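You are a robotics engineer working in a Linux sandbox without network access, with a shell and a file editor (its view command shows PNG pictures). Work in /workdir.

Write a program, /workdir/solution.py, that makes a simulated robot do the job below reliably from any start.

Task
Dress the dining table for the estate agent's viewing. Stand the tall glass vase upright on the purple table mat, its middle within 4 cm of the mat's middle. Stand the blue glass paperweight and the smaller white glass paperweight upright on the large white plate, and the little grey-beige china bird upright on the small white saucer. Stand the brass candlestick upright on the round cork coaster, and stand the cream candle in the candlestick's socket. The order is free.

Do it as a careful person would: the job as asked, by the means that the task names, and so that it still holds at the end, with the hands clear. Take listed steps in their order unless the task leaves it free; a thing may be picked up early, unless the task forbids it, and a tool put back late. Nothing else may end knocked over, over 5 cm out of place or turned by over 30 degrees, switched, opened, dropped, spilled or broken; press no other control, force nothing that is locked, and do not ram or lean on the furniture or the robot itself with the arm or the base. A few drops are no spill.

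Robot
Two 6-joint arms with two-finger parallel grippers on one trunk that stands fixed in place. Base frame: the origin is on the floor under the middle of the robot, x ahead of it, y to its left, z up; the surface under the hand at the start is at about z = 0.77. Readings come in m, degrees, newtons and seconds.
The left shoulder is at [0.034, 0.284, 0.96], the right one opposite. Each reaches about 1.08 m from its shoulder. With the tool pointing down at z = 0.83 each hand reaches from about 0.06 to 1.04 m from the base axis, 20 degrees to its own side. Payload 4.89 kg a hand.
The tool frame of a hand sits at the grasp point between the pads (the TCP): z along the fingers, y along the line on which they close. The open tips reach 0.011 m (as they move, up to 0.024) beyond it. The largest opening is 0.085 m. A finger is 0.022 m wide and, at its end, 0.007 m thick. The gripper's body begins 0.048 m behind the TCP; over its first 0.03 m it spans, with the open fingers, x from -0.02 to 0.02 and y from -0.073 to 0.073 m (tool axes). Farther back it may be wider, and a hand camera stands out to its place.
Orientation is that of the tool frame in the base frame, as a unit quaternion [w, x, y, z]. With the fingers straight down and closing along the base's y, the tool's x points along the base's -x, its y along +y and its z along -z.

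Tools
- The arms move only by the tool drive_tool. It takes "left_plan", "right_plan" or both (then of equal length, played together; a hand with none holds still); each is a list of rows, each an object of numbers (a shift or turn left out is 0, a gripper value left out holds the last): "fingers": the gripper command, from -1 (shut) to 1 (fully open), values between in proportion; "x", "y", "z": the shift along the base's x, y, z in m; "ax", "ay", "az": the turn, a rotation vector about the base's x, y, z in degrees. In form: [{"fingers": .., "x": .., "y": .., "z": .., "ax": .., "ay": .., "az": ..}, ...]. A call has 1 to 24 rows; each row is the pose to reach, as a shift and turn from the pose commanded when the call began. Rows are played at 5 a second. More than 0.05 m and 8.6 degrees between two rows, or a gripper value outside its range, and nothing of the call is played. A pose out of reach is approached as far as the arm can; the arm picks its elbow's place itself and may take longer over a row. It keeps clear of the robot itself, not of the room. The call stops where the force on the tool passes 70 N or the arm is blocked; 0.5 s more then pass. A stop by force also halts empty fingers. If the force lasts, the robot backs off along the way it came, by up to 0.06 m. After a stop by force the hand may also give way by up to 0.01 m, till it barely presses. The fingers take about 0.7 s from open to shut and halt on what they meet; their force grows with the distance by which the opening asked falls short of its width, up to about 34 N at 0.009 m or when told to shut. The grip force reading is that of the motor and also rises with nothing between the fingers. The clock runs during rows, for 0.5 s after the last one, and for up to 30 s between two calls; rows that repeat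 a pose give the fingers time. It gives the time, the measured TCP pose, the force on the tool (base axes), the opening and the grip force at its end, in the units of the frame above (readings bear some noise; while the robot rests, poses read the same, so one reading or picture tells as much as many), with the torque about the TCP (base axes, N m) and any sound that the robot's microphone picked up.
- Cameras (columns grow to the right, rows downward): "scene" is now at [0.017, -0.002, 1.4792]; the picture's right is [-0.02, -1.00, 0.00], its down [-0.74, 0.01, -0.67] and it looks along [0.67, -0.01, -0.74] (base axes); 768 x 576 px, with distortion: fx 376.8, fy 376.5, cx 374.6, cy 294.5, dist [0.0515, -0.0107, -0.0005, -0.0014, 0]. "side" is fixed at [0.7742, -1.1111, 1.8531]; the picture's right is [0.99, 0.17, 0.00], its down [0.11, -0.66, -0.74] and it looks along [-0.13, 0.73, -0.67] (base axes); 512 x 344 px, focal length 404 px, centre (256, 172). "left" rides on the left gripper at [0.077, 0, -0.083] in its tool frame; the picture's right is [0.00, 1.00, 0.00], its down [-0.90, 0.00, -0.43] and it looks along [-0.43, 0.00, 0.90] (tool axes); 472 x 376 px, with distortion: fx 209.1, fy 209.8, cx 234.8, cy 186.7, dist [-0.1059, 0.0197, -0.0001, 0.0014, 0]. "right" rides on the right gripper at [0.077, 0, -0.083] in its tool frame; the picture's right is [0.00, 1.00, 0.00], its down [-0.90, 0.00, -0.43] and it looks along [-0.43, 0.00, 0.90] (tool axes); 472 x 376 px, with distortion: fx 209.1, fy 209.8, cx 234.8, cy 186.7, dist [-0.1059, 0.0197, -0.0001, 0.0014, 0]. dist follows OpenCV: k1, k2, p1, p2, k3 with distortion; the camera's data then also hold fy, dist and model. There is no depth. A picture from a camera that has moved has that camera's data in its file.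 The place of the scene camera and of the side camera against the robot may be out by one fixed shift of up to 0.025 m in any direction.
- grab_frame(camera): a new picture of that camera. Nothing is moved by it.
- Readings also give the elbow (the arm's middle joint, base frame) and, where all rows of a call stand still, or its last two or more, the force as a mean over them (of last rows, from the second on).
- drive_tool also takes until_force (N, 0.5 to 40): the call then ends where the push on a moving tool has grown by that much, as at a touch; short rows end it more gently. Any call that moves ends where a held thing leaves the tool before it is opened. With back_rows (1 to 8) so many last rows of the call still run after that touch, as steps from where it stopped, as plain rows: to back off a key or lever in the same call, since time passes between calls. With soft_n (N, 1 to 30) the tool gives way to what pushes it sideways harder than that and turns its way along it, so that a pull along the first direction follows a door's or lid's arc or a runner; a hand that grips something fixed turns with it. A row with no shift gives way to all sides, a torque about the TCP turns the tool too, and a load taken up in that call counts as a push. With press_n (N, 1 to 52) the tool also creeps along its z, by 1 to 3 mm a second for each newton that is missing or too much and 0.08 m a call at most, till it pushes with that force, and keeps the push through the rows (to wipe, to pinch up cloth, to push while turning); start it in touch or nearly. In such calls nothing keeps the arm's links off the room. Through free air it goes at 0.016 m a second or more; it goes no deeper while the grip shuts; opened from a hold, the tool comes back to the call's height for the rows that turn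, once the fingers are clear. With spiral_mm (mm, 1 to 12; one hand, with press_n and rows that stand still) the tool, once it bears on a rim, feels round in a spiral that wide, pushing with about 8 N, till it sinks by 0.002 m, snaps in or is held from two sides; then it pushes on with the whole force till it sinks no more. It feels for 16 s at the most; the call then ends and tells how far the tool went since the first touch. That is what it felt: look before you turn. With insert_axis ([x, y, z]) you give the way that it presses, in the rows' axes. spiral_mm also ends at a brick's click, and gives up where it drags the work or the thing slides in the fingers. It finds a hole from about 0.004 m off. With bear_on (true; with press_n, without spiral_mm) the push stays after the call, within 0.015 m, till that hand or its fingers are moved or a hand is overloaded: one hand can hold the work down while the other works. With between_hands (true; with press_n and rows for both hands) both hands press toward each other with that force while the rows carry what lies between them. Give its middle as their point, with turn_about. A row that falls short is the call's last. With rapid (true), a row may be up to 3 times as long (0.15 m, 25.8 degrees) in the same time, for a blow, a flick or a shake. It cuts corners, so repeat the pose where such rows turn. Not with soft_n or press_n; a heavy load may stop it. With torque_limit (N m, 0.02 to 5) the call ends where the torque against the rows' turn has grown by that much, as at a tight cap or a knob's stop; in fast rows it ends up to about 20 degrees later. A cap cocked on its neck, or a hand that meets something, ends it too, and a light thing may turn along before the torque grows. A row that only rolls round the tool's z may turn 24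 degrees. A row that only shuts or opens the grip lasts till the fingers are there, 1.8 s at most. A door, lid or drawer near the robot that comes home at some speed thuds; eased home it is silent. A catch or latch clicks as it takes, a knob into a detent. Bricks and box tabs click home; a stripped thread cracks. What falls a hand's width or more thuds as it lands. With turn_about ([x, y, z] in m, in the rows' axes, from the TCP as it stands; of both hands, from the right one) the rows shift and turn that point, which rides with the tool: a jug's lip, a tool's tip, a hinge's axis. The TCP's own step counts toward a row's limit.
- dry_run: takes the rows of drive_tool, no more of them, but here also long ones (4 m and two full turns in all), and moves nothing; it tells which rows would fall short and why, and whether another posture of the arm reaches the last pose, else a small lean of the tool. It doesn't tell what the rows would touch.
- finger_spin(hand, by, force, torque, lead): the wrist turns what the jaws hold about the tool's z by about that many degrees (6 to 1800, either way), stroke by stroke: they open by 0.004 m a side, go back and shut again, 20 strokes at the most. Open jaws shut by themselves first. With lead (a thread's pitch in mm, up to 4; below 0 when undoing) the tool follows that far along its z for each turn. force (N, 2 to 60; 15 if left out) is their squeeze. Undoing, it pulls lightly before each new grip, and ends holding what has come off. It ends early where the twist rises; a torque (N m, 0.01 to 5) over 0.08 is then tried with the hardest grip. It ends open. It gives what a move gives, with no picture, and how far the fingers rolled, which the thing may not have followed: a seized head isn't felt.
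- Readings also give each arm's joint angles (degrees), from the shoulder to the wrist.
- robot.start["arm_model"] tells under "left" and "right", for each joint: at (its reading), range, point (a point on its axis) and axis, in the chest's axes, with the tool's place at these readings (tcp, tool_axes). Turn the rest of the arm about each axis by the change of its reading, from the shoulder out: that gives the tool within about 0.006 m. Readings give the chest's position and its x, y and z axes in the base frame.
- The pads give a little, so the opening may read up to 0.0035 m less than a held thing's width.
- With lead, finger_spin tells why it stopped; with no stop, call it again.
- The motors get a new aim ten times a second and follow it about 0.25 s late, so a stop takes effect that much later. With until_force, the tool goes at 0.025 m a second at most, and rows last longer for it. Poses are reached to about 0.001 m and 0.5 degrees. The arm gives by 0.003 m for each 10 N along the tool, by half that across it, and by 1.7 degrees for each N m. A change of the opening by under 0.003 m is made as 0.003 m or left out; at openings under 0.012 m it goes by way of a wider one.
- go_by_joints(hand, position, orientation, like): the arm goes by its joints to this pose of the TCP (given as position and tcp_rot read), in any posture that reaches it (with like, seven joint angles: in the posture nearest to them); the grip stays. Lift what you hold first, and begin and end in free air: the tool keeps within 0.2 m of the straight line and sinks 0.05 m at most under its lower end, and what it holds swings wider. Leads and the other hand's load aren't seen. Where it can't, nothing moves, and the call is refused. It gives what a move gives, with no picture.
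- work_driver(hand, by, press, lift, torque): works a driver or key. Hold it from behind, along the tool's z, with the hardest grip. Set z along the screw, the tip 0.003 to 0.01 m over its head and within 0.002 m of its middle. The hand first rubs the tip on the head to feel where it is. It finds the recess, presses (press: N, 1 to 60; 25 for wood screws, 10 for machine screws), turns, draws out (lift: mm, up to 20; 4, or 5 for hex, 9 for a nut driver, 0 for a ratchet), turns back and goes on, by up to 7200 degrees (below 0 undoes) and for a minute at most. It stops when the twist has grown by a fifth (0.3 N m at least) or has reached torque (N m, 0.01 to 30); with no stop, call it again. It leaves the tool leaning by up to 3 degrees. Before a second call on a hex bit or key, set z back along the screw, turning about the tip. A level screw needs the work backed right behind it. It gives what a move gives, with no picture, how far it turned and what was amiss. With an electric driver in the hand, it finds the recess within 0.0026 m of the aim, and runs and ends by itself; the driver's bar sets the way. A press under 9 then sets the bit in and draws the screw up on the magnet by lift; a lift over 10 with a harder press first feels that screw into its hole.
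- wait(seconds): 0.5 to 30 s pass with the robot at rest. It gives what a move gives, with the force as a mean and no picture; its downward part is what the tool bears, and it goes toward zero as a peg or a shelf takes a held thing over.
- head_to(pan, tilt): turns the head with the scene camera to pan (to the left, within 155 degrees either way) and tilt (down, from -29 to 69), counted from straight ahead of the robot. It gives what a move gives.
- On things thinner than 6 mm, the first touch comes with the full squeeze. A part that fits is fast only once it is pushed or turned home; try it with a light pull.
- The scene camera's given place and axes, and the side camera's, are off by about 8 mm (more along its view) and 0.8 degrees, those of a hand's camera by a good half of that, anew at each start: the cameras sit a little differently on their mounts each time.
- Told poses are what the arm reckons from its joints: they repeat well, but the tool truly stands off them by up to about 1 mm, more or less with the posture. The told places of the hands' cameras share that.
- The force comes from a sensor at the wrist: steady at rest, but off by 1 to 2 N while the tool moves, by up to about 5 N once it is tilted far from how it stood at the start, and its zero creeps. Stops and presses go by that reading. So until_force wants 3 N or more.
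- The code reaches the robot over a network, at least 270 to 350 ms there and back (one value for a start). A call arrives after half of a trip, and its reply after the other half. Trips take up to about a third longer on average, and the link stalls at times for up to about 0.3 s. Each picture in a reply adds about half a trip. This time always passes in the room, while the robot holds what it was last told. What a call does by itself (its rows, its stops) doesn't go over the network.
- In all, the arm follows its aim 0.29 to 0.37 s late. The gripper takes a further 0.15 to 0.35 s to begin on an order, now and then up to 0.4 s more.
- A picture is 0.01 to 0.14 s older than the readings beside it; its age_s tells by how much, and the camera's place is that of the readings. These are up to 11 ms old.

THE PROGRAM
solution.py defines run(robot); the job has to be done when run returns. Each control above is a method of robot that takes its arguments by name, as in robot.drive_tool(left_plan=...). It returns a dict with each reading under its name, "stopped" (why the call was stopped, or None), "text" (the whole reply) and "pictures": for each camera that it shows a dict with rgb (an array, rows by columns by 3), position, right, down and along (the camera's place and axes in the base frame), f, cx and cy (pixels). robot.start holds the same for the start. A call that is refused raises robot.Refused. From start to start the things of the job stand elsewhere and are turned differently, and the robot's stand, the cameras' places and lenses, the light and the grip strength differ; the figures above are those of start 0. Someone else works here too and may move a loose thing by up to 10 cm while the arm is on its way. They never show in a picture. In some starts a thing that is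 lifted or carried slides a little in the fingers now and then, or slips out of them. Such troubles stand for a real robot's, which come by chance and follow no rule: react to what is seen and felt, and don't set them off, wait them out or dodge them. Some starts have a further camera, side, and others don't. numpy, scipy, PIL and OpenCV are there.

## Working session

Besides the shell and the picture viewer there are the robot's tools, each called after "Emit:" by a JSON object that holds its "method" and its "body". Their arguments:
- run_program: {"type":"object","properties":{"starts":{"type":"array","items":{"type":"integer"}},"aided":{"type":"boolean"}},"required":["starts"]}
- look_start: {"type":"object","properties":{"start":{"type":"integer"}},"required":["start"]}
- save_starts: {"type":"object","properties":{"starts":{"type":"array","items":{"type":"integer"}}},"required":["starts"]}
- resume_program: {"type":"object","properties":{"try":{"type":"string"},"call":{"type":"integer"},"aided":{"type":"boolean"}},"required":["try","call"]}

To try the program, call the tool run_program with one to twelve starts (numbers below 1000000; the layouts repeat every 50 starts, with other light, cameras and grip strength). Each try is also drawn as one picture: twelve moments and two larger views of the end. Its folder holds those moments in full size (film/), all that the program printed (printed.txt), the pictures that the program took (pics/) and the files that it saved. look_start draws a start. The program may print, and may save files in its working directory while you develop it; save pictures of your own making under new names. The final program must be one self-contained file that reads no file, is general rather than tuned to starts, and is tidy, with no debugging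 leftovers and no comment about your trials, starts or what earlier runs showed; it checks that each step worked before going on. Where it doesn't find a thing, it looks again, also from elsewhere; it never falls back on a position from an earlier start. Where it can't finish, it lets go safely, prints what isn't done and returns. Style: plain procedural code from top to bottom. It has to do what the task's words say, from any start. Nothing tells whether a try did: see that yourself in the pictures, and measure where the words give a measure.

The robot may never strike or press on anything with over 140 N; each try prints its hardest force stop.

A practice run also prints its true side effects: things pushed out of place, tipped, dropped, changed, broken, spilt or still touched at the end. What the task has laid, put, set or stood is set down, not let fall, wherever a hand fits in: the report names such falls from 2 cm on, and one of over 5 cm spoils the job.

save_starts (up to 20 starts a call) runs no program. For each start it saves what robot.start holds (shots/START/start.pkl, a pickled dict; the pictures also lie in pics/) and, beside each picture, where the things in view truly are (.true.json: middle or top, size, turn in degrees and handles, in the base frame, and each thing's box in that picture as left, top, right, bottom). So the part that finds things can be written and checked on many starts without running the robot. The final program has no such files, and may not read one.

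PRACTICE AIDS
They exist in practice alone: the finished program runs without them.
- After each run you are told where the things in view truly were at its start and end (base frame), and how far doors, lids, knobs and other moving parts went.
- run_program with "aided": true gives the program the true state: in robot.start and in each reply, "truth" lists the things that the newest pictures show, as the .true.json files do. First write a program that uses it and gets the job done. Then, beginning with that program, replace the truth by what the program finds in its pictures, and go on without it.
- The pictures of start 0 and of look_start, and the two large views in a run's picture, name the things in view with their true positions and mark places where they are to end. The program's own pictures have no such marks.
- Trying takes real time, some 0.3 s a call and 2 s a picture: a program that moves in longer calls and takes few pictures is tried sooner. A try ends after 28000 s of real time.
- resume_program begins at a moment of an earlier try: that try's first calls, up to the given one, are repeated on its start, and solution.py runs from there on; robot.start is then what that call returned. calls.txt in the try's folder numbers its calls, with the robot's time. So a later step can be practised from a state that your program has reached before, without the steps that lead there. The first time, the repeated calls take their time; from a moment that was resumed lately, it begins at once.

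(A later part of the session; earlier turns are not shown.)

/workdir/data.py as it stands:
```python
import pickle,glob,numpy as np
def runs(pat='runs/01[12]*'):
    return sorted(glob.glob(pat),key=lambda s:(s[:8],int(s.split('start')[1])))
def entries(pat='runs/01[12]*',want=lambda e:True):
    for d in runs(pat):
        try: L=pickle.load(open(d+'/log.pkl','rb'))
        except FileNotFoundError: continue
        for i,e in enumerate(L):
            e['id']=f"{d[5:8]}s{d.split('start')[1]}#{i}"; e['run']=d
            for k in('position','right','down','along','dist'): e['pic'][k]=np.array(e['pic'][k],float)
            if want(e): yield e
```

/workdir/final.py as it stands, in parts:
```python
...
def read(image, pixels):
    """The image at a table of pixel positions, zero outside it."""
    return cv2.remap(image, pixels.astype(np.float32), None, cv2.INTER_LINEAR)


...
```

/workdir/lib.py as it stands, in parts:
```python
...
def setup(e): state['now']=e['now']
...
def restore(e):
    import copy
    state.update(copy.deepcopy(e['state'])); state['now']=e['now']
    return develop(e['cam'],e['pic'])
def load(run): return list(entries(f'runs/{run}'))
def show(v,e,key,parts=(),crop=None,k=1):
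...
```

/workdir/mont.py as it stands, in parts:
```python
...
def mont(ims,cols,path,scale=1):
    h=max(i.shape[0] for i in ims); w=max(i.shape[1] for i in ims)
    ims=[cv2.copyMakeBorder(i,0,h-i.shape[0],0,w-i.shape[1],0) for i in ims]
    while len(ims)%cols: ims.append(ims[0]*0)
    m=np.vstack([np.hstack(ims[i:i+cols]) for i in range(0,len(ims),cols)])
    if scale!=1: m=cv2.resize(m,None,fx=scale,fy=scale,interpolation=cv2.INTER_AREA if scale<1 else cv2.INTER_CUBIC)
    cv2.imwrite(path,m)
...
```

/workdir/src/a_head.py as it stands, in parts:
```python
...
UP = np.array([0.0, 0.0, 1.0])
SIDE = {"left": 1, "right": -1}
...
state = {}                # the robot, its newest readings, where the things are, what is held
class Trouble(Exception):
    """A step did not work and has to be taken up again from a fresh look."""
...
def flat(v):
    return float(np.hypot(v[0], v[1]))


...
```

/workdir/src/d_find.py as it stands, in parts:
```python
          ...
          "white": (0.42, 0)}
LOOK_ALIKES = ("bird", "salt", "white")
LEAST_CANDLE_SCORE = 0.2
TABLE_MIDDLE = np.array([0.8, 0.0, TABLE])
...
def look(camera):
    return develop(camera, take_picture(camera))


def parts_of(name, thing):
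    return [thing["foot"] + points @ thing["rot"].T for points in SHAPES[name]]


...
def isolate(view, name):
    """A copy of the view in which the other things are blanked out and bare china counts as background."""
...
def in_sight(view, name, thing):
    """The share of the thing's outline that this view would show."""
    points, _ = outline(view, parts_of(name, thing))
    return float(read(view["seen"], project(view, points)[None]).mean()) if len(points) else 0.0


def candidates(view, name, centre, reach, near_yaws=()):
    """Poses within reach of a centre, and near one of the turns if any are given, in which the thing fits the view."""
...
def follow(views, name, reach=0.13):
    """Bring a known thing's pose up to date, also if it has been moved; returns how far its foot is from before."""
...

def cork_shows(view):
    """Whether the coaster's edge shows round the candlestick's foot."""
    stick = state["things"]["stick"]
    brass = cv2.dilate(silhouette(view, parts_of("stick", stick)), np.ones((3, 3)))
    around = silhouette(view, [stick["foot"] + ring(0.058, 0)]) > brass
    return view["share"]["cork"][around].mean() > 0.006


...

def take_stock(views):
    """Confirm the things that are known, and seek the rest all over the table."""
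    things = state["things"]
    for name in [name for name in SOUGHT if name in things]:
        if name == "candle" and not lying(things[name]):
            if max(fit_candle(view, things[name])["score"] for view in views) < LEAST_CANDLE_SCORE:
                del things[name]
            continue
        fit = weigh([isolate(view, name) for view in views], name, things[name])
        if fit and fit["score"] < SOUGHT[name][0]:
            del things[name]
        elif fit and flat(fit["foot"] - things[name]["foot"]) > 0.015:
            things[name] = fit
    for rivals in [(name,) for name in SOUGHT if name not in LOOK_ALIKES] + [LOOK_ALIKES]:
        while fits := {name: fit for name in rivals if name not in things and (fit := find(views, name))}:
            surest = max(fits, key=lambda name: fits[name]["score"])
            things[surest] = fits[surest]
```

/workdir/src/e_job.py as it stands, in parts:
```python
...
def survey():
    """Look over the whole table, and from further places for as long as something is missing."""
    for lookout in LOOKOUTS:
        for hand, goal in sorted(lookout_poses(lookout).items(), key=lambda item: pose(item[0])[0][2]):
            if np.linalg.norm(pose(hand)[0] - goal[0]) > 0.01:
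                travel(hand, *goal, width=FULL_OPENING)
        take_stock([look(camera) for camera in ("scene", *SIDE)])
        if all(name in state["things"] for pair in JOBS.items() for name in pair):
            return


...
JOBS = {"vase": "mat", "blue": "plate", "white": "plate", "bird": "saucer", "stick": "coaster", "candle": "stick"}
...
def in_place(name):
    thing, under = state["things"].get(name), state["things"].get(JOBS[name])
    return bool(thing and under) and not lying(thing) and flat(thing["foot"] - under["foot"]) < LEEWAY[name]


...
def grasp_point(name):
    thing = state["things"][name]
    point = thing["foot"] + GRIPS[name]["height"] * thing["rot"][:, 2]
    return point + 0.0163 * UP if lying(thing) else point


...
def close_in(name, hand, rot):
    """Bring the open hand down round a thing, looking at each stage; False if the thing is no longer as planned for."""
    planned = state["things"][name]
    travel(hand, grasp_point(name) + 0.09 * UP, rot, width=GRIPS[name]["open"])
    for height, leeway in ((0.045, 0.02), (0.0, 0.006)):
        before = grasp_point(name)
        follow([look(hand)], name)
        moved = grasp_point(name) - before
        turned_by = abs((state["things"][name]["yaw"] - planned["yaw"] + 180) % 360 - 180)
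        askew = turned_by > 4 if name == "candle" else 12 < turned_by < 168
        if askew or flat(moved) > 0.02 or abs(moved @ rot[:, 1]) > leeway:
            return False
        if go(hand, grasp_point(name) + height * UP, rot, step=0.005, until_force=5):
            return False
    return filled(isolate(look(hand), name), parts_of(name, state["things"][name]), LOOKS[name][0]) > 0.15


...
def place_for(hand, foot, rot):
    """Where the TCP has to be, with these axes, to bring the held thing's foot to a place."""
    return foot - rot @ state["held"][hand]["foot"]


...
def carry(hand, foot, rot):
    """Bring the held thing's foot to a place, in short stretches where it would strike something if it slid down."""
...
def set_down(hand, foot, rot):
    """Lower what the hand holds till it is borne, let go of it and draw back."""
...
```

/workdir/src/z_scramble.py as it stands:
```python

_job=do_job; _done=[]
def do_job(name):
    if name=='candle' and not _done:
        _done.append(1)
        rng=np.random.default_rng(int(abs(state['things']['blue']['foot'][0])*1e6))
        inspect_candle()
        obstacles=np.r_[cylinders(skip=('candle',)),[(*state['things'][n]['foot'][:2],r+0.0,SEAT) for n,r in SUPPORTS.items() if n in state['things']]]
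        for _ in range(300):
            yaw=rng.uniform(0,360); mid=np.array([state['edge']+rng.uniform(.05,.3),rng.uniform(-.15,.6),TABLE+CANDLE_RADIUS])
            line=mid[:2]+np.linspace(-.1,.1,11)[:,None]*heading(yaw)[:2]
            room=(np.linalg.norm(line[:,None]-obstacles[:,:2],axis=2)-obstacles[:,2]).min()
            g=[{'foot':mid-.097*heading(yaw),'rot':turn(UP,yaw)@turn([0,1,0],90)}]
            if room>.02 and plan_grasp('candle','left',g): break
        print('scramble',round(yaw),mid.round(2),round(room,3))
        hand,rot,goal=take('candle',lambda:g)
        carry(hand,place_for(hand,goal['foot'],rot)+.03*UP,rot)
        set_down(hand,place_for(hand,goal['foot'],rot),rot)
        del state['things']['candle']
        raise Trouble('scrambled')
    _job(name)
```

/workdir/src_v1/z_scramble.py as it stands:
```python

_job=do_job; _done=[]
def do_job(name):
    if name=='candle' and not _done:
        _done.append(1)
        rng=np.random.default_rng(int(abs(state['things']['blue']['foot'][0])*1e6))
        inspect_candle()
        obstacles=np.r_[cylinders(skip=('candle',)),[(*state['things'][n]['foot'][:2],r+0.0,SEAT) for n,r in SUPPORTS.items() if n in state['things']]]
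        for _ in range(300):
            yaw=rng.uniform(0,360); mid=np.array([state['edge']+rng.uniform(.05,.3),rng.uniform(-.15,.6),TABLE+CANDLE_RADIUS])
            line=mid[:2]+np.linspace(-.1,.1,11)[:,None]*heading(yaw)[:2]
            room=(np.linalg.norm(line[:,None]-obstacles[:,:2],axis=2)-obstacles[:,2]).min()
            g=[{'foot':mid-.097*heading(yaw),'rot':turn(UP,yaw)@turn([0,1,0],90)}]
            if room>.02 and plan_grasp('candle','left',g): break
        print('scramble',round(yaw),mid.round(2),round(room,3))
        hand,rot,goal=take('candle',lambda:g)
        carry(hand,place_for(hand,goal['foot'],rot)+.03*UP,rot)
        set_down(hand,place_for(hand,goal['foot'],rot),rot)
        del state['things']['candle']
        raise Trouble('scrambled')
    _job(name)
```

Emit:
{"method": "run_program", "body": {"starts": [102,105,107,100,101,103,104,106], "aided": true}}

```text
start 102: the program ran to its end; ended at 689 s after 391 calls; force stops 0; side effects: none; picture: runs/022_start102/film.png
truly, at the start (base frame, m): tall glass vase middle [0.759, -0.075, 0.939], turned -97.0 degrees; table mat middle [0.99, -0.04, 0.773], turned -90.0 degrees; glass paperweight middle [0.626, -0.392, 0.805], turned -143.0 degrees; dinner plate middle [0.892, -0.414, 0.782], turned -176.0 degrees; glass paperweight middle [0.597, -0.175, 0.793], turned 2.0 degrees; china bird middle [0.757, -0.207, 0.796], turned 172.0 degrees; saucer middle [0.922, 0.272, 0.78], turned -155.0 degrees; brass candlestick middle [0.68, 0.339, 0.84], turned 1.0 degrees; coaster middle [0.674, 0.119, 0.773], turned -149.0 degrees; dinner candle middle [0.623, 0.26, 0.78], turned -90.0 degrees; left candlestick's socket top [0.68, 0.339, 0.882], turned 1.0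 degrees
truly, at the end (base frame, m): tall glass vase middle [0.994, -0.036, 0.945], turned -96.0 degrees; table mat middle [0.99, -0.04, 0.773], turned -90.0 degrees; glass paperweight middle [0.931, -0.413, 0.812], turned -143.0 degrees; dinner plate middle [0.892, -0.414, 0.782], turned -176.0 degrees; glass paperweight middle [0.843, -0.417, 0.799], turned 3.0 degrees; china bird middle [0.757, -0.207, 0.796], turned 172.0 degrees; saucer middle [0.922, 0.272, 0.78], turned -155.0 degrees; brass candlestick middle [0.672, 0.12, 0.845], turned 2.0 degrees; coaster middle [0.674, 0.119, 0.773], turned -149.0 degrees; dinner candle middle [0.672, 0.121, 0.988], turned 58.0 degrees; left candlestick's socket top [0.672, 0.12, 0.887], turned 2.0 degrees
provoked blue 16 w0.0757 vs 0.0757; SLIDE 16 do_job:blue
provoked white 11 w0.0595 vs 0.0593; SLIDE 10 do_job:white
replan bird replan bird replan bird replan bird Trouble: the bird is not to be seen where it was
replan bird replan bird replan bird replan bird replan bird Trouble: the bird does not stay where it is seen
replan bird replan bird replan bird replan bird replan bird Trouble: the bird does not stay where it is seen
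provoked stick 18 w0.0281 vs 0.0276; SLIDE 17 do_job:stick
poke 1.5 poke 0.2 poke -0.6 poke 1.3 poke 20.7 replan bird replan bird replan bird replan bird replan bird Trouble: the bird does not stay where it is seen
replan bird replan bird replan bird replan bird replan bird Trouble: the bird does not stay where it is seen
replan bird replan bird replan bird replan bird replan bird Trouble: the bird does not stay where it is seen
Not done: the bird does not stand on the saucer.
real 1242 robot 688.8

start 105: the program ran to its end; ended at 369 s after 225 calls; force stops 0; side effects: none; picture: runs/022_start105/film.png
truly, at the start (base frame, m): tall glass vase middle [0.732, 0.024, 0.939], turned 166.0 degrees; table mat middle [0.94, 0.06, 0.773], turned -90.0 degrees; glass paperweight middle [0.589, -0.522, 0.805], turned 104.0 degrees; dinner plate middle [0.83, -0.24, 0.782], turned -90.0 degrees; glass paperweight middle [0.594, -0.14, 0.793], turned 177.0 degrees; china bird middle [0.557, -0.003, 0.796], turned 126.0 degrees; saucer middle [0.8, 0.372, 0.78], turned 111.0 degrees; brass candlestick middle [0.741, 0.208, 0.84], turned 82.0 degrees; coaster middle [0.577, 0.195, 0.773], turned 100.0 degrees; dinner candle middle [0.573, 0.36, 0.78], turned -90.0 degrees; left candlestick's socket top [0.741, 0.208, 0.882], turned 82.0 degrees
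truly, at the end (base frame, m): tall glass vase middle [0.946, 0.056, 0.945], turned 164.0 degrees; table mat middle [0.94, 0.06, 0.773], turned -90.0 degrees; glass paperweight middle [0.869, -0.232, 0.812], turned 107.0 degrees; dinner plate middle [0.83, -0.24, 0.782], turned -90.0 degrees; glass paperweight middle [0.784, -0.253, 0.799], turned 177.0 degrees; china bird middle [0.81, 0.368, 0.802], turned 160.0 degrees; saucer middle [0.8, 0.372, 0.78], turned 111.0 degrees; brass candlestick middle [0.579, 0.196, 0.845], turned 82.0 degrees; coaster middle [0.577, 0.195, 0.773], turned 100.0 degrees; dinner candle middle [0.578, 0.197, 0.989], turned 44.0 degrees; left candlestick's socket top [0.579, 0.196, 0.887], turned 82.0 degrees; salt shaker middle [0.65, 0.55, 0.814], turned -90.0 degrees
provoked blue 16 w0.0752 vs 0.0752; STOP 101.2 do_job:blue stopped in row 5 (right hand): the held thing left the tool; the comma
Trouble: the blue has slipped out of the fingers
provoked white 11 w0.0597 vs 0.0593; SLIDE 11 do_job:white
provoked bird 10 w0.0312 vs 0.0312; SLIDE 11 do_job:bird
provoked stick 18 w0.0285 vs 0.0281; SLIDE 18 do_job:stick
poke 21.7 real 824 robot 368.6

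start 107: the program ran to its end; ended at 380 s after 227 calls; force stops 0; side effects: none; picture: runs/022_start107/film.png
truly, at the start (base frame, m): tall glass vase middle [0.75, 0.01, 0.939], turned -90.0 degrees; table mat middle [0.94, 0.01, 0.773], turned -90.0 degrees; glass paperweight middle [0.555, -0.296, 0.805], turned 154.0 degrees; dinner plate middle [0.842, -0.335, 0.782], turned -5.0 degrees; glass paperweight middle [0.761, -0.102, 0.793], turned 78.0 degrees; china bird middle [0.641, -0.095, 0.796], turned -93.0 degrees; saucer middle [0.92, 0.26, 0.78], turned -90.0 degrees; brass candlestick middle [0.8, 0.4, 0.84], turned 1.0 degrees; coaster middle [0.565, 0.074, 0.773], turned -79.0 degrees; dinner candle middle [0.573, 0.31, 0.78], turned -90.0 degrees; left candlestick's socket top [0.8, 0.4, 0.882], turned 1.0 degrees
truly, at the end (base frame, m): tall glass vase middle [0.958, 0.0, 0.945], turned -95.0 degrees; table mat middle [0.94, 0.01, 0.773], turned -90.0 degrees; glass paperweight middle [0.88, -0.331, 0.812], turned 164.0 degrees; dinner plate middle [0.842, -0.335, 0.782], turned -5.0 degrees; glass paperweight middle [0.795, -0.34, 0.799], turned 73.0 degrees; china bird middle [0.911, 0.264, 0.802], turned -24.0 degrees; saucer middle [0.92, 0.26, 0.78], turned -90.0 degrees; brass candlestick middle [0.564, 0.077, 0.845], turned -32.0 degrees; coaster middle [0.565, 0.074, 0.773], turned -79.0 degrees; dinner candle middle [0.564, 0.076, 0.988], turned 43.0 degrees; left candlestick's socket top [0.564, 0.077, 0.887], turned -32.0 degrees; salt shaker middle [0.65, 0.5, 0.814], turned -90.0 degrees
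provoked blue 16 w0.0747 vs 0.0747; SLIDE 19 do_job:blue
provoked white 11 w0.0591 vs 0.0589; SLIDE 10 do_job:white
provoked bird 10 w0.0313 vs 0.0313; SLIDE 12 do_job:bird
provoked stick 18 w0.0281 vs 0.0276; STOP 261.1 do_job:stick stopped in row 5 (left hand): the held thing left the tool; the comman
Trouble: the stick has slipped out of the fingers
poke 21.7 real 790 robot 380.1

start 100: the program ran to its end; ended at 436 s after 257 calls; force stops 0; side effects: none; picture: runs/022_start100/film.png
truly, at the start (base frame, m): tall glass vase middle [0.697, -0.06, 0.939], turned -88.0 degrees; table mat middle [0.94, 0.01, 0.773], turned -90.0 degrees; glass paperweight middle [0.6, -0.533, 0.805], turned 105.0 degrees; dinner plate middle [0.83, -0.29, 0.782], turned -90.0 degrees; glass paperweight middle [0.587, -0.238, 0.793], turned -16.0 degrees; china bird middle [0.556, -0.076, 0.796], turned 65.0 degrees; saucer middle [0.896, 0.332, 0.78], turned 0.0 degrees; brass candlestick middle [0.707, 0.404, 0.84], turned 97.0 degrees; coaster middle [0.558, 0.172, 0.773], turned 108.0 degrees; dinner candle middle [0.573, 0.31, 0.78], turned -90.0 degrees; left candlestick's socket top [0.707, 0.404, 0.882], turned 97.0 degrees; salt shaker middle [0.65, 0.5, 0.814], turned -90.0 degrees
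truly, at the end (base frame, m): tall glass vase middle [0.932, 0.009, 0.945], turned -86.0 degrees; table mat middle [0.94, 0.01, 0.773], turned -90.0 degrees; glass paperweight middle [0.867, -0.285, 0.812], turned 105.0 degrees; dinner plate middle [0.83, -0.29, 0.782], turned -90.0 degrees; glass paperweight middle [0.781, -0.301, 0.799], turned -9.0 degrees; china bird middle [0.888, 0.328, 0.802], turned 21.0 degrees; saucer middle [0.896, 0.332, 0.78], turned 0.0 degrees; brass candlestick middle [0.558, 0.173, 0.845], turned 97.0 degrees; coaster middle [0.559, 0.172, 0.773], turned 109.0 degrees; dinner candle middle [0.558, 0.174, 0.988], turned 41.0 degrees; left candlestick's socket top [0.558, 0.173, 0.887], turned 97.0 degrees; salt shaker middle [0.65, 0.5, 0.814], turned -90.0 degrees
provoked blue 16 w0.0756 vs 0.0751; SLIDE 17 do_job:blue
provoked white 11 w0.0592 vs 0.0588; SLIDE 10 do_job:white
STOP 163.4 do_job:white stopped in row 1 (right hand): the held thing left the tool; the comma
Trouble: the white has slipped out of the fingers
provoked bird 10 w0.0312 vs 0.0312; STOP 248.9 do_job:bird stopped in row 7 (left hand): the held thing left the tool; the comman
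Trouble: the bird has slipped out of the fingers
provoked stick 18 w0.0283 vs 0.0281; SLIDE 17 do_job:stick
poke 21.8 Trouble: no way of taking the bird
real 932 robot 436.2

start 101: the program ran to its end; ended at 353 s after 210 calls; force stops 0; side effects: none; picture: runs/022_start101/film.png
truly, at the start (base frame, m): tall glass vase middle [0.768, -0.009, 0.939], turned 25.0 degrees; table mat middle [0.99, -0.04, 0.773], turned -90.0 degrees; glass paperweight middle [0.724, -0.57, 0.805], turned -2.0 degrees; dinner plate middle [0.88, -0.34, 0.782], turned -90.0 degrees; glass paperweight middle [0.626, -0.414, 0.793], turned 122.0 degrees; china bird middle [0.595, -0.092, 0.796], turned 144.0 degrees; saucer middle [0.932, 0.356, 0.78], turned 171.0 degrees; brass candlestick middle [0.838, 0.184, 0.84], turned -89.0 degrees; coaster middle [0.603, 0.052, 0.773], turned 106.0 degrees; dinner candle middle [0.623, 0.26, 0.78], turned -90.0 degrees; left candlestick's socket top [0.838, 0.184, 0.882], turned -89.0 degrees
truly, at the end (base frame, m): tall glass vase middle [0.987, -0.043, 0.945], turned 27.0 degrees; table mat middle [0.99, -0.04, 0.773], turned -90.0 degrees; glass paperweight middle [0.921, -0.334, 0.812], turned -2.0 degrees; dinner plate middle [0.88, -0.34, 0.782], turned -90.0 degrees; glass paperweight middle [0.834, -0.347, 0.799], turned 123.0 degrees; china bird middle [0.942, 0.352, 0.802], turned 159.0 degrees; saucer middle [0.932, 0.356, 0.78], turned 171.0 degrees; brass candlestick middle [0.602, 0.059, 0.845], turned -89.0 degrees; coaster middle [0.603, 0.052, 0.773], turned 106.0 degrees; dinner candle middle [0.602, 0.06, 0.988], turned 65.0 degrees; left candlestick's socket top [0.602, 0.059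, 0.887], turned -89.0 degrees
provoked blue 16 w0.0752 vs 0.0749; SLIDE 16 do_job:blue
provoked white 11 w0.0595 vs 0.0592; SLIDE 10 do_job:white
provoked bird 10 w0.0311 vs 0.0311; SLIDE 10 do_job:bird
provoked stick 18 w0.028 vs 0.0276; SLIDE 18 do_job:stick
poke 23.6 real 746 robot 352.9

start 103: the program ran to its end; ended at 368 s after 226 calls; force stops 0; side effects: none; picture: runs/022_start103/film.png
truly, at the start (base frame, m): tall glass vase middle [0.796, -0.044, 0.939], turned 0.0 degrees; table mat middle [0.99, 0.01, 0.773], turned -90.0 degrees; glass paperweight middle [0.798, -0.532, 0.805], turned 122.0 degrees; dinner plate middle [0.88, -0.29, 0.782], turned -90.0 degrees; glass paperweight middle [0.589, -0.287, 0.793], turned 114.0 degrees; china bird middle [0.635, -0.172, 0.796], turned -8.0 degrees; saucer middle [0.97, 0.26, 0.78], turned -90.0 degrees; brass candlestick middle [0.821, 0.236, 0.84], turned -15.0 degrees; coaster middle [0.643, 0.165, 0.773], turned -147.0 degrees; dinner candle middle [0.623, 0.31, 0.78], turned -90.0 degrees; left candlestick's socket top [0.821, 0.236, 0.882], turned -15.0 degrees
truly, at the end (base frame, m): tall glass vase middle [0.987, 0.014, 0.945], turned -1.0 degrees; table mat middle [0.99, 0.01, 0.773], turned -90.0 degrees; glass paperweight middle [0.921, -0.282, 0.812], turned 65.0 degrees; dinner plate middle [0.881, -0.288, 0.782], turned -90.0 degrees; glass paperweight middle [0.835, -0.297, 0.799], turned 104.0 degrees; china bird middle [0.963, 0.261, 0.802], turned -9.0 degrees; saucer middle [0.97, 0.26, 0.78], turned -90.0 degrees; brass candlestick middle [0.641, 0.166, 0.845], turned -12.0 degrees; coaster middle [0.644, 0.165, 0.773], turned -147.0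 degrees; dinner candle middle [0.642, 0.164, 0.988], turned 42.0 degrees; left candlestick's socket top [0.641, 0.166, 0.887], turned -12.0 degrees
provoked blue 16 w0.0756 vs 0.0752; SLIDE 16 do_job:blue
STOP 109.1 do_job:blue stopped in row 2 (right hand): the held thing left the tool; the comma
Trouble: the blue has slipped out of the fingers
provoked white 11 w0.0598 vs 0.059; SLIDE 10 do_job:white
provoked bird 10 w0.0313 vs 0.0313; provoked stick 18 w0.0284 vs 0.0281; SLIDE 17 do_job:stick
poke 1.8 poke 20.5 real 825 robot 367.6

start 104: the program ran to its end; ended at 339 s after 204 calls; force stops 0; side effects: none; picture: runs/022_start104/film.png
truly, at the start (base frame, m): tall glass vase middle [0.581, 0.023, 0.939], turned -169.0 degrees; table mat middle [0.89, 0.01, 0.773], turned -90.0 degrees; glass paperweight middle [0.627, -0.53, 0.805], turned -17.0 degrees; dinner plate middle [0.78, -0.29, 0.782], turned -90.0 degrees; glass paperweight middle [0.593, -0.382, 0.793], turned 153.0 degrees; china bird middle [0.666, -0.106, 0.796], turned -154.0 degrees; saucer middle [0.87, 0.26, 0.78], turned -90.0 degrees; brass candlestick middle [0.705, 0.382, 0.84], turned -26.0 degrees; coaster middle [0.693, 0.209, 0.773], turned -94.0 degrees; dinner candle middle [0.523, 0.31, 0.78], turned -90.0 degrees; left candlestick's socket top [0.705, 0.382, 0.882], turned -26.0 degrees
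truly, at the end (base frame, m): tall glass vase middle [0.887, 0.011, 0.945], turned -169.0 degrees; table mat middle [0.89, 0.01, 0.773], turned -90.0 degrees; glass paperweight middle [0.82, -0.282, 0.812], turned -17.0 degrees; dinner plate middle [0.78, -0.29, 0.782], turned -90.0 degrees; glass paperweight middle [0.736, -0.3, 0.799], turned 153.0 degrees; china bird middle [0.88, 0.262, 0.802], turned -170.0 degrees; saucer middle [0.87, 0.26, 0.78], turned -90.0 degrees; brass candlestick middle [0.693, 0.212, 0.845], turned -26.0 degrees; coaster middle [0.693, 0.209, 0.773], turned -94.0 degrees; dinner candle middle [0.691, 0.212, 0.988], turned 61.0 degrees; left candlestick's socket top [0.693, 0.212, 0.887], turned -26.0 degrees; salt shaker middle [0.6, 0.5, 0.814], turned -90.0 degrees
provoked blue 16 w0.0749 vs 0.0749; SLIDE 17 do_job:blue
provoked white 11 w0.0597 vs 0.0597; SLIDE 9 do_job:white
provoked bird 10 w0.0312 vs 0.0312; SLIDE 10 do_job:bird
provoked stick 18 w0.0283 vs 0.0279; SLIDE 18 do_job:stick
poke 22.7 real 736 robot 339.2

start 106: the program ran to its end; ended at 328 s after 213 calls; force stops 0; side effects: none; picture: runs/022_start106/film.png
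truly, at the start (base frame, m): tall glass vase middle [0.75, 0.06, 0.939], turned -90.0 degrees; table mat middle [0.94, 0.06, 0.773], turned -90.0 degrees; glass paperweight middle [0.749, -0.44, 0.805], turned 96.0 degrees; dinner plate middle [0.83, -0.24, 0.782], turned -90.0 degrees; glass paperweight middle [0.56, -0.155, 0.793], turned 140.0 degrees; china bird middle [0.559, -0.001, 0.796], turned 7.0 degrees; saucer middle [0.785, 0.461, 0.78], turned -176.0 degrees; brass candlestick middle [0.755, 0.274, 0.84], turned -164.0 degrees; coaster middle [0.604, 0.149, 0.773], turned 47.0 degrees; dinner candle middle [0.573, 0.36, 0.78], turned -90.0 degrees; left candlestick's socket top [0.755, 0.274, 0.882], turned -164.0 degrees
truly, at the end (base frame, m): tall glass vase middle [0.944, 0.056, 0.945], turned -88.0 degrees; table mat middle [0.94, 0.06, 0.773], turned -90.0 degrees; glass paperweight middle [0.865, -0.233, 0.812], turned 96.0 degrees; dinner plate middle [0.83, -0.24, 0.782], turned -90.0 degrees; glass paperweight middle [0.78, -0.253, 0.799], turned 140.0 degrees; china bird middle [0.777, 0.459, 0.802], turned 13.0 degrees; saucer middle [0.785, 0.461, 0.78], turned -176.0 degrees; brass candlestick middle [0.603, 0.151, 0.845], turned -164.0 degrees; coaster middle [0.604, 0.149, 0.773], turned 47.0 degrees; dinner candle middle [0.603, 0.151, 0.989], turned 40.0 degrees; left candlestick's socket top [0.603, 0.151, 0.887], turned -164.0 degrees; salt shaker middle [0.65, 0.55, 0.814], turned -90.0 degrees
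provoked blue 16 w0.0756 vs 0.0752; SLIDE 17 do_job:blue
provoked white 11 w0.0596 vs 0.0592; SLIDE 10 do_job:white
provoked bird 10 w0.0312 vs 0.0312; provoked stick 18 w0.0284 vs 0.028; SLIDE 16 do_job:stick
poke 23.2 real 768 robot 327.9
```

```bash
cd /workdir; grep -A62 -m1 "do_job:bird$" runs/022_start102/trace.txt | grep -v "pic\|>>" | cut -c1-170; grep -m3 " bird <" runs/022_start102/trace.txt; echo; grep -n "do_job:[a-z]*$\|!\| bird <\|follow bird\|saucer <" runs/022_start100/trace.txt | cut -c1-150; grep -n "bird\[" runs/022_start100/trace.txt | sed 's/\[[^]]*\] F.*w0/ w0/' | cut -c1-150
```

```text
187.6 r14 [0.4199, -0.5195, 1.1796] F[0.8, 0.8, 0.1] w0.0788 
191.2 l11 [0.7128, 0.4576, 0.8932] F[-0.4, 0.2, 0.5] w0.0603 
   = follow bird 0.0096 <[0.7217, 0.454, 0.77] y358 s0.41 ax[0.0, 0.0, 1.0]>
   = close_in bird left False 
194.2 l2 [0.722, 0.4551, 0.8932] F[-0.7, 0.5, 0.3] w0.0603 
   = follow bird 0.0038 <[0.7223, 0.4502, 0.77] y348 s0.42 ax[0.0, 0.0, 1.0]>
198.2 l10 [0.7224, 0.4495, 0.8471] F[0.2, 0.6, 0.3] w0.0603 
   = follow bird 0.0205 <[0.7428, 0.4519, 0.77] y616 s0.46 ax[0.0, 0.0, 1.0]>
   = close_in bird left False 
201.1 l4 [0.7225, 0.4496, 0.8937] F[-0.3, -0.2, 0.1] w0.0603 
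205.1 l12 [0.7423, 0.4518, 0.8928] F[-0.8, -0.2, 0.2] w0.0603 
   = follow bird 0.0678 <[0.6853, 0.4877, 0.77] y271 s0.45 ax[0.0, 0.0, 1.0]>
   = close_in bird left False 
208.2 l3 [0.685, 0.4878, 0.8925] F[0.3, -0.2, 0.1] w0.0603 
   = follow bird 0.0275 <[0.7108, 0.4775, 0.77] y217 s0.29 ax[0.0, 0.0, 1.0]>
   = close_in bird left False 
212.5 l8 [0.7111, 0.4779, 0.8929] F[-0.4, -0.1, 0.2] w0.0603 
   ! follow the bird is not to be seen where it was
   ! close_in the bird is not to be seen where it was
   ! do_job the bird is not to be seen where it was
216.2 l9 [0.7113, 0.478, 1.0206] F[-0.1, 0.1, 0.0] w0.0603 
218.8 l8 [0.4999, 0.36, 1.1992] F[0.3, 0.6, -0.3] w0.0853 
220.7 r5 [0.4996, -0.3596, 1.1996] F[0.5, -0.1, 0.3] w0.0853 
   = take_stock None 
   plate <[0.8913, -0.4133, 0.77] y0 s0.99 ax[0.0, 0.0, 1.0]>
    saucer <[0.9171, 0.2708, 0.77] y0 s0.95 ax[0.0, 0.0, 1.0]>
    stick <[0.6764, 0.3388, 0.77] y0 s0.84 ax[0.0, 0.0, 1.0]>
    coaster <[0.67, 0.121, 0.77] y0 s0.93 ax[0.0, 0.0, 1.0]>
    vase <[0.9921, -0.0363, 0.776] y0 s0.61 ax[0.0, 0.0, 1.0]>
    mat <[0.9871, -0.039, 0.77] y0 s0.95 ax[0.0, 0.0, 1.0]>
    candle <[0.5334, 0.2638, 0.7805] y0 s0.90 ax[1.0, 0.0034, 0.0]>
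    bird <[0.7128, 0.4582, 0.77] y370 s0.73 ax[0.0, 0.0, 1.0]>
    salt <[0.8159, 0.8081, 0.77] y0 s0.52 ax[0.0, 0.0, 1.0]>
    blue <[0.9286, -0.4102, 0.776] y0 s0.61 ax[0.0, 0.0, 1.0]>
    white <[0.8435, -0.4161, 0.776] y0 s0.73 ax[0.0, 0.0, 1.0]>

225.2 r5 [0.4201, -0.5204, 1.1805] F[0.8, 0.2, 0.6] w0.0853 
228.6 l10 [0.7129, 0.4583, 0.893] F[-0.1, -0.1, 1.0] w0.0603 
   = follow bird 0.0098 <[0.7214, 0.4533, 0.77] y357 s0.41 ax[0.0, 0.0, 1.0]>
   = close_in bird left False 
231.6 l2 [0.7218, 0.4534, 0.8931] F[-0.1, 0.1, 0.2] w0.0603 
    bird <[0.7131, 0.4582, 0.77] y371 s0.81 ax[0.0, 0.0, 1.0]>
    bird <[0.7128, 0.4582, 0.77] y370 s0.73 ax[0.0, 0.0, 1.0]>
    bird <[0.7169, 0.4468, 0.77] y-20 s0.46 ax[0.0, 0.0, 1.0]>

21:    saucer <[0.8958, 0.3298, 0.77] y0 s0.90 ax[0.0, 0.0, 1.0]>
28:    bird <[0.5596, -0.0646, 0.77] y62 s0.95 ax[0.0, 0.0, 1.0]>
32:>> do_job:vase
80:>> do_job:blue
137:>> do_job:white
166:   ! do_job the white has slipped out of the fingers
180:    saucer <[0.8958, 0.3298, 0.77] y0 s0.90 ax[0.0, 0.0, 1.0]>
186:    bird <[0.5596, -0.0646, 0.77] y62 s0.95 ax[0.0, 0.0, 1.0]>
191:>> do_job:white
240:>> do_job:bird
245:   = follow bird 0.0031 <[0.5606, -0.0675, 0.77] y64 s0.76 ax[0.0, 0.0, 1.0]>
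248:   = follow bird 0.0002 <[0.5608, -0.0676, 0.77] y64 s0.77 ax[0.0, 0.0, 1.0]>
261:   ! follow the saucer is not to be seen where it was
266:   ! do_job the bird has slipped out of the fingers
280:    saucer <[0.8958, 0.3298, 0.77] y0 s0.90 ax[0.0, 0.0, 1.0]>
289:    bird <[0.6055, -0.0204, 0.77] y435 s0.94 ax[0.0, 0.0, 1.0]>
291:>> do_job:bird
296:   = follow bird 0.0029 <[0.6065, -0.0232, 0.77] y436 s0.72 ax[0.0, 0.0, 1.0]>
299:   = follow bird 0.0002 <[0.6066, -0.0232, 0.77] y435 s0.70 ax[0.0, 0.0, 1.0]>
308:   ! follow the saucer is not to be seen where it was
339:   = follow bird 0.0019 <[0.8972, 0.3302, 0.776] y20 s0.51 ax[0.0, 0.0, 1.0]>
340:>> do_job:stick
383:>> do_job:candle
444:    saucer <[0.8965, 0.3318, 0.77] y0 s0.99 ax[0.0, 0.0, 1.0]>
451:    bird <[0.9083, 0.3132, 0.776] y229 s0.50 ax[0.0, 0.0, 1.0]>
455:>> do_job:bird
458:   ! do_job no way of taking the bird
472:    saucer <[0.8965, 0.3318, 0.77] y0 s0.99 ax[0.0, 0.0, 1.0]>
479:    bird <[0.9011, 0.3298, 0.776] y400 s0.50 ax[0.0, 0.0, 1.0]>
257:244.2 l5  w0.0307  bird[0.556, -0.074, 0.836] y61 t3 f0.808
258:245.5 l2  w0.0307  bird[0.556, -0.074, 0.826] y61 t3 f0.798
265:248.9 l13  w0.0208 row 7 (left hand): the held thing left the tool;  bird[0.604, -0.032, 0.796] y76 t0 f0.77
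305:286.9 l5  w0.0312  bird[0.604, -0.033, 0.836] y76 t0 f0.809
312:293.6 l22  w0.0312  bird[0.805, 0.221, 0.836] y37 t0 f0.809
315:295.6 l2  w0.0312  bird[0.823, 0.245, 0.836] y33 t0 f0.81
318:297.7 l2  w0.0312  bird[0.841, 0.268, 0.836] y30 t0 f0.81
321:299.7 l2  w0.0312  bird[0.859, 0.291, 0.837] y26 t0 f0.81
324:301.8 l3  w0.0312  bird[0.887, 0.327, 0.837] y20 t0 f0.81
330:304.3 l1  w0.0312  bird[0.888, 0.329, 0.836] y20 t0 f0.81
334:307.1 l6  w0.0312  bird[0.889, 0.329, 0.814] y20 t0 f0.788
335:310.3 l24  w0.0312 row 11 (left hand): the force on the tool changed bird[0.888, 0.328, 0.802] y20 t0 f0.776
```

```bash
cd /workdir && cat > t37.py <<'E'
from lib import *
import sys
part=int(sys.argv[1])
R=[r for r in runs('runs/0[12]*') if r[5:8] in('014','017','019','021','022')]
for r in R[part::2]:
    prev=''; s=''; k=0
    for e in load(r[5:]):
        t=e['tag']
        if t.endswith(('close_in:bird','close_in:white')) and t!=prev and k<4:
            n=t.split(':')[-1]; v=restore(e); k+=1
            try: follow([v],n)
            except Trouble: s+=' | lost'; continue
            th=state['things'].pop(n); sc={}
            for m in LOOK_ALIKES:
                f=candidates(isolate(v,m),m,th['foot'],0.04); sc[m]=f[0]['score'] if f else 0
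            s+=f" | {n} {th['score']:.2f}: "+' '.join(f'{sc[m]:.2f}' for m in LOOK_ALIKES)
        prev=t
    print(r[5:],s,flush=True)
E
(python3 t37.py 0 > o0.txt &  python3 t37.py 1 > o1.txt; wait); echo 'bird salt white'; sort o0.txt o1.txt
cat > t38.py <<'E'
from lib import *
L=load('022_start102'); es=[e for e in L if e['tag']=='survey'][:3]
views=[restore(e) for e in es]; take_stock(views)
for n in LOOK_ALIKES: t=state['things'].pop(n); print(n,t['foot'].round(3),round(t['yaw']),round(t['score'],2))
ims=[]
for n,c in(('bird',[.748,-.206,.77]),('salt',[.7,.45,.77]),('bird',[.7,.45,.77])):
    for v,e in zip(views,es):
        setup(e); iv=isolate(v,n); f=candidates(iv,n,np.array(c),.03)
        if f:
            print(n,c,e['cam'],f[0]['foot'].round(3),round(f[0]['yaw']),round(f[0]['score'],2),round(in_sight(iv,n,f[0]),2))
            ims+=show(iv,e,'glossy',[parts_of(n,f[0])],np.array(c)+[0,0,.03],6)
mont(ims,6,'viz/a.png',.6)
E
python3 t38.py
```

```text
bird salt white
014_start11  | white 0.83: 0.44 0.53 0.83 | bird 0.98: 0.98 0.54 0.29
014_start12  | white 0.87: 0.46 0.52 0.86 | bird 0.97: 0.97 0.52 0.29
014_start14  | white 0.78: 0.47 0.50 0.78 | white 0.76: 0.46 0.53 0.78 | bird 0.92: 0.92 0.43 0.23
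014_start16  | white 0.84: 0.45 0.52 0.84 | bird 0.71: 0.71 0.29 0.14
014_start17  | white 0.76: 0.48 0.59 0.77 | bird 0.69: 0.69 0.25 0.15
014_start19  | white 0.72: 0.42 0.58 0.73 | bird 0.74: 0.74 0.28 0.15
014_start20  | white 0.57: 0.40 0.63 0.57 | bird 0.97: 0.97 0.51 0.29
014_start21  | white 0.70: 0.42 0.55 0.70 | bird 0.97: 0.97 0.39 0.29
014_start22  | white 0.71: 0.41 0.59 0.71 | bird 0.74: 0.74 0.31 0.15
014_start3  | white 0.88: 0.47 0.49 0.88 | bird 0.87: 0.86 0.48 0.24
014_start5  | white 0.67: 0.39 0.58 0.67 | bird 0.95: 0.95 0.45 0.23
014_start8  | white 0.59: 0.37 0.54 0.59 | white 0.64: 0.37 0.52 0.63 | bird 0.76: 0.76 0.27 0.18
017_start14  | white 0.78: 0.46 0.49 0.78 | bird 0.92: 0.92 0.42 0.24
017_start23  | white 0.74: 0.44 0.60 0.73 | white 0.64: 0.41 0.57 0.64 | bird 0.72: 0.72 0.29 0.16
017_start24  | white 0.83: 0.43 0.54 0.83 | bird 0.95: 0.95 0.43 0.25
017_start25  | white 0.52: 0.41 0.45 0.52 | white 0.52: 0.40 0.49 0.52 | white 0.54: 0.40 0.46 0.54 | bird 0.94: 0.94 0.48 0.23
017_start26  | white 0.81: 0.50 0.52 0.81 | bird 0.90: 0.91 0.38 0.21
017_start27  | white 0.60: 0.40 0.57 0.60 | bird 0.90: 0.90 0.44 0.26
017_start28  | white 0.75: 0.42 0.58 0.75 | bird 0.62: 0.62 0.23 0.13
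017_start29  | white 0.81: 0.41 0.53 0.80 | bird 0.86: 0.86 0.34 0.20
017_start30  | white 0.76: 0.46 0.60 0.79 | bird 0.77: 0.76 0.21 0.18
017_start31  | white 0.68: 0.40 0.53 0.67 | bird 0.98: 0.98 0.55 0.47
017_start32  | white 0.85: 0.45 0.49 0.85 | bird 0.95: 0.95 0.45 0.25
017_start33  | white 0.66: 0.46 0.61 0.66 | bird 0.98: 0.98 0.52 0.34
019_start0  | white 0.76: 0.47 0.56 0.76 | bird 0.83: 0.82 0.32 0.17
019_start34  | white 0.68: 0.42 0.55 0.68 | bird 0.90: 0.90 0.33 0.27
019_start36  | white 0.70: 0.41 0.52 0.69 | bird 0.97: 0.97 0.53 0.27
019_start40  | white 0.88: 0.47 0.48 0.88 | bird 0.97: 0.97 0.51 0.30
019_start44  | white 0.74: 0.46 0.59 0.75 | bird 0.90: 0.91 0.50 0.27
019_start45  | white 0.60: 0.41 0.53 0.60 | bird 0.88: 0.88 0.38 0.22
019_start46  | white 0.75: 0.44 0.59 0.74 | bird 0.97: 0.97 0.52 0.30
019_start47  | white 0.71: 0.46 0.57 0.71 | bird 0.68: 0.69 0.18 0.15
019_start48  | white 0.77: 0.44 0.59 0.76 | bird 0.91: 0.92 0.38 0.23
019_start49  | white 0.73: 0.41 0.59 0.73 | bird 0.96: 0.96 0.51 0.30
021_start102  | white 0.77: 0.47 0.57 0.77 | bird 0.41: 0.41 0.54 0.26 | bird 0.41: 0.42 0.53 0.25 | bird 0.42: 0.42 0.56 0.28
021_start105  | white 0.74: 0.42 0.59 0.74 | bird 0.94: 0.94 0.50 0.24
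021_start107  | white 0.70: 0.44 0.58 0.70 | bird 0.98: 0.98 0.51 0.28
021_start108  | white 0.62: 0.36 0.55 0.62 | bird 0.78: 0.78 0.28 0.17
022_start100  | white 0.73: 0.46 0.59 0.74 | white 0.81: 0.43 0.55 0.80 | bird 0.76: 0.77 0.29 0.15 | bird 0.72: 0.72 0.24 0.13
022_start101  | white 0.79: 0.45 0.57 0.79 | bird 0.96: 0.96 0.44 0.23
022_start102  | white 0.77: 0.47 0.58 0.76 | bird 0.41: 0.40 0.53 0.25 | bird 0.41: 0.41 0.54 0.25 | bird 0.42: 0.43 0.65 0.26
022_start103  | white 0.74: 0.47 0.54 0.74 | bird 0.91: 0.91 0.49 0.22
022_start104  | white 0.75: 0.40 0.55 0.75 | bird 0.80: 0.80 0.33 0.15
022_start105  | white 0.67: 0.37 0.58 0.67 | bird 0.95: 0.95 0.49 0.25
022_start106  | white 0.79: 0.43 0.57 0.79 | bird 0.88: 0.89 0.39 0.23
022_start107  | white 0.73: 0.43 0.60 0.73 | bird 0.98: 0.98 0.43 0.28
bird [0.713 0.458 0.77 ] 371 0.81
salt [0.816 0.808 0.77 ] 0 0.52
white [ 0.595 -0.171  0.77 ] 0 0.89
bird [0.748, -0.206, 0.77] scene [ 0.745 -0.203  0.77 ] 169 0.77 1.0
bird [0.748, -0.206, 0.77] left [ 0.745 -0.197  0.77 ] 177 0.84 0.79
bird [0.748, -0.206, 0.77] right [ 0.743 -0.207  0.77 ] 172 0.38 1.0
salt [0.7, 0.45, 0.77] scene [0.7   0.453 0.77 ] 0 0.93 1.0
salt [0.7, 0.45, 0.77] left [0.697 0.453 0.77 ] 0 0.83 1.0
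salt [0.7, 0.45, 0.77] right [0.682 0.449 0.77 ] 0 0.08 0.35
bird [0.7, 0.45, 0.77] scene [0.716 0.462 0.77 ] 19 0.77 1.0
bird [0.7, 0.45, 0.77] left [0.712 0.457 0.77 ] 370 0.84 1.0
bird [0.7, 0.45, 0.77] right [0.685 0.461 0.77 ] 253 0.16 0.73
```

View /workdir/viz/a.png

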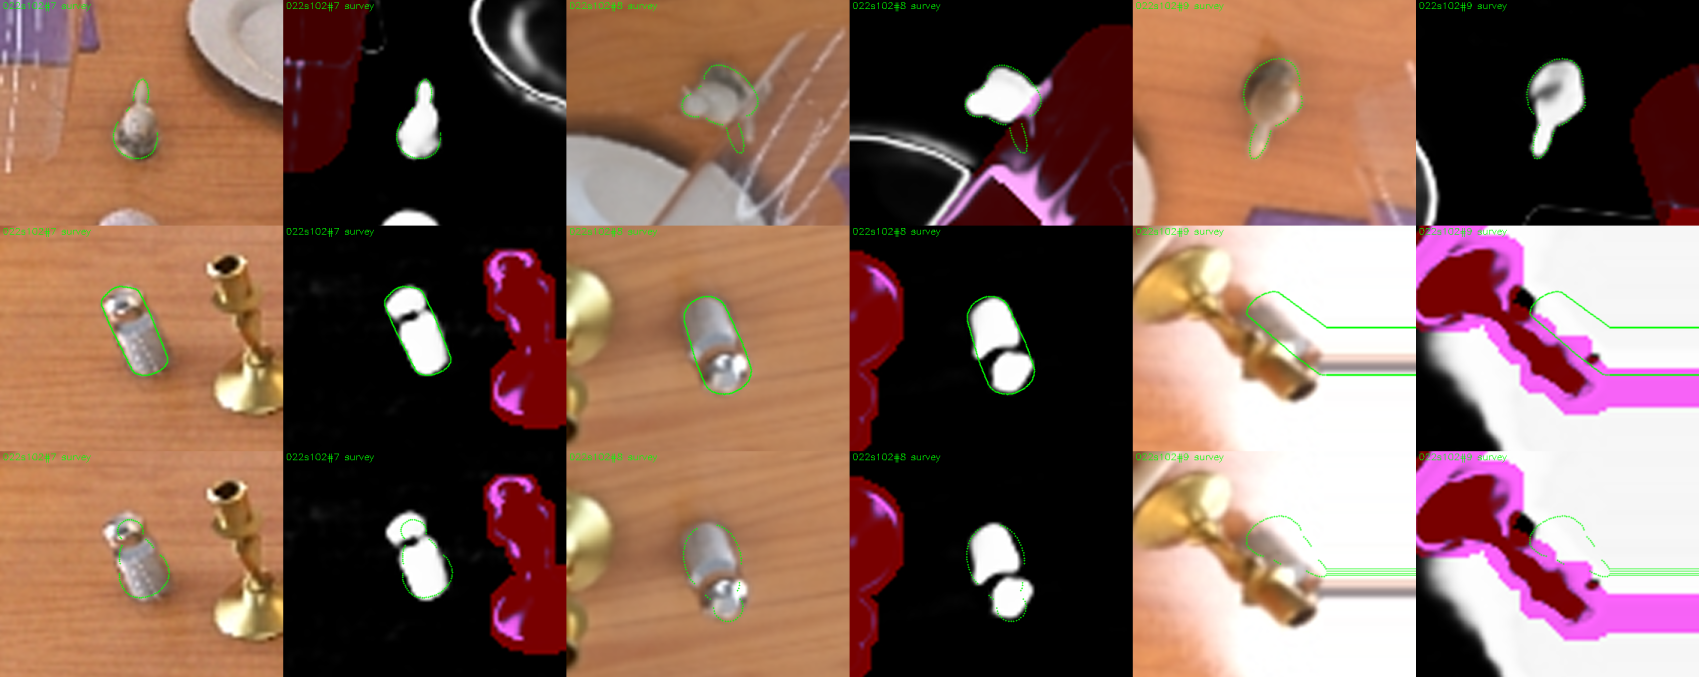

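```bash
cd /workdir && python3 - <<'E'
def sub(f,a,b):
    s=open(f).read(); assert s.count(a)==1,(f,a,s.count(a)); open(f,'w').write(s.replace(a,b))
sub('src/d_find.py','''LOOK_ALIKES = ("bird", "salt", "white")
''','''# Small pale things that compete for the same spots, with a handicap for the shape that half fits the others too.
LOOK_ALIKES = {"bird": 0.15, "salt": 0.0, "white": 0.0}
''')
sub('src/d_find.py','''key=lambda name: fits[name]["score"])''','''key=lambda name: fits[name]["score"] - LOOK_ALIKES.get(name, 0))''')
sub('src/d_find.py','''        elif fit and flat(fit["foot"] - things[name]["foot"]) > 0.015:
''','''        elif fit and flat(fit["foot"] - things[name]["foot"]) > 0.015 and name not in placed_things:
''')
sub('src/d_find.py','''def take_stock(views):
    """Confirm the things that are known, and seek the rest all over the table."""
''','''def take_stock(views, settled):
    """Confirm the known things and seek the rest all over the table; the settled ones keep their close-up poses."""
''')
sub('src/d_find.py','name not in placed_things','name not in settled')
sub('src/e_job.py','''take_stock([look(camera) for camera in ("scene", *SIDE)])''','''take_stock([look(camera) for camera in ("scene", *SIDE)], [name for name in JOBS if in_place(name)])''')
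sub('src/d_find.py','''def cork_shows(view):''','''def confirm_bird(view):
    """From afar the salt shaker may pass for the bird; a close view tells them apart."""
    bird = state["things"].pop("bird")
    for salt in candidates(isolate(view, "salt"), "salt", bird["foot"], 0.025):
        if salt["score"] > bird["score"] + 0.05 and flat(salt["foot"] - bird["foot"]) < 0.035:
            state["things"]["salt"] = salt
            raise Trouble("what looked like the bird is the salt shaker")
    state["things"]["bird"] = bird


def cork_shows(view):''')
sub('src/e_job.py','''        before = grasp_point(name)
        follow([look(hand)], name)
''','''        before, view = grasp_point(name), look(hand)
        follow([view], name)
        if name == "bird":
            confirm_bird(view)
''')
sub('src/z_scramble.py',"carry(hand,place_for(hand,goal['foot'],rot)+.03*UP,rot)","carry(hand,goal['foot']+.03*UP,rot)")
sub('src/z_scramble.py',"set_down(hand,place_for(hand,goal['foot'],rot),rot)","set_down(hand,goal['foot'],rot)")
E
./build.sh; cat > t39.py <<'E'
from lib import *
import sys
part=int(sys.argv[1])
R=[r for r in runs('runs/0[12]*') if r[5:8] in('014','017','019','021','022')]
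for r in R[part::2]:
    L=load(r[5:]); s=''; prev=[]
    for i,e in enumerate(L):
        if e['tag'].endswith('close_in:bird') and L[i+1]['tag']==e['tag'] and len(s)<12:
            v=restore(e)
            try: follow([v],'bird'); confirm_bird(v); s+='.'
            except Trouble as t: s+='S' if 'salt' in str(t) else 'L'
    print(r[5:],s,end='; ',flush=True)
if part:
  for r in('021_start102','022_start102'):
    L=load(r); es=[e for e in L if e['tag']=='survey'][:3]
    views=[restore(e) for e in es]; take_stock(views,[])
    for n in LOOK_ALIKES: t=state['things'].pop(n); print(n,t['foot'].round(3),round(t['yaw']),round(t['score'],2))
E
(python3 t39.py 0 > o0.txt &  python3 t39.py 1 > o1.txt; wait); cat o0.txt o1.txt
```

```text
1485 ../final.py
014_start3 ..; 014_start8 ..; 014_start12 ..; 014_start16 ..; 014_start19 ..; 014_start21 ..; 017_start14 ..; 017_start24 ..; 017_start26 ..; 017_start28 ..; 017_start30 ..; 017_start32 ..; 019_start0 ..; 019_start36 ..; 019_start44 ..; 019_start46 ..; 019_start48 ..; 021_start102 SS..SS..SS..; 021_start107 ..; 022_start100 ....; 022_start102 SS..SSSSSSSS; 022_start104 ..; 022_start106 ..; 014_start5 ..; 014_start11 ..; 014_start14 ..; 014_start17 ..; 014_start20 ..; 014_start22 ..; 017_start23 ..; 017_start25 ..; 017_start27 ..; 017_start29 ..; 017_start31 ...; 017_start33 ..; 019_start34 ...; 019_start40 ..; 019_start45 ..; 019_start47 ..; 019_start49 ..; 021_start105 ..; 021_start108 ..; 022_start101 ..; 022_start103 ..; 022_start105 ..; 022_start107 ..; bird [ 0.746 -0.203  0.77 ] 170 0.62
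salt [0.698 0.453 0.77 ] 0 0.87
white [ 0.595 -0.172  0.77 ] 0 0.88
bird [ 0.745 -0.202  0.77 ] 168 0.64
salt [0.698 0.453 0.77 ] 0 0.8
white [ 0.595 -0.171  0.77 ] 0 0.89
```

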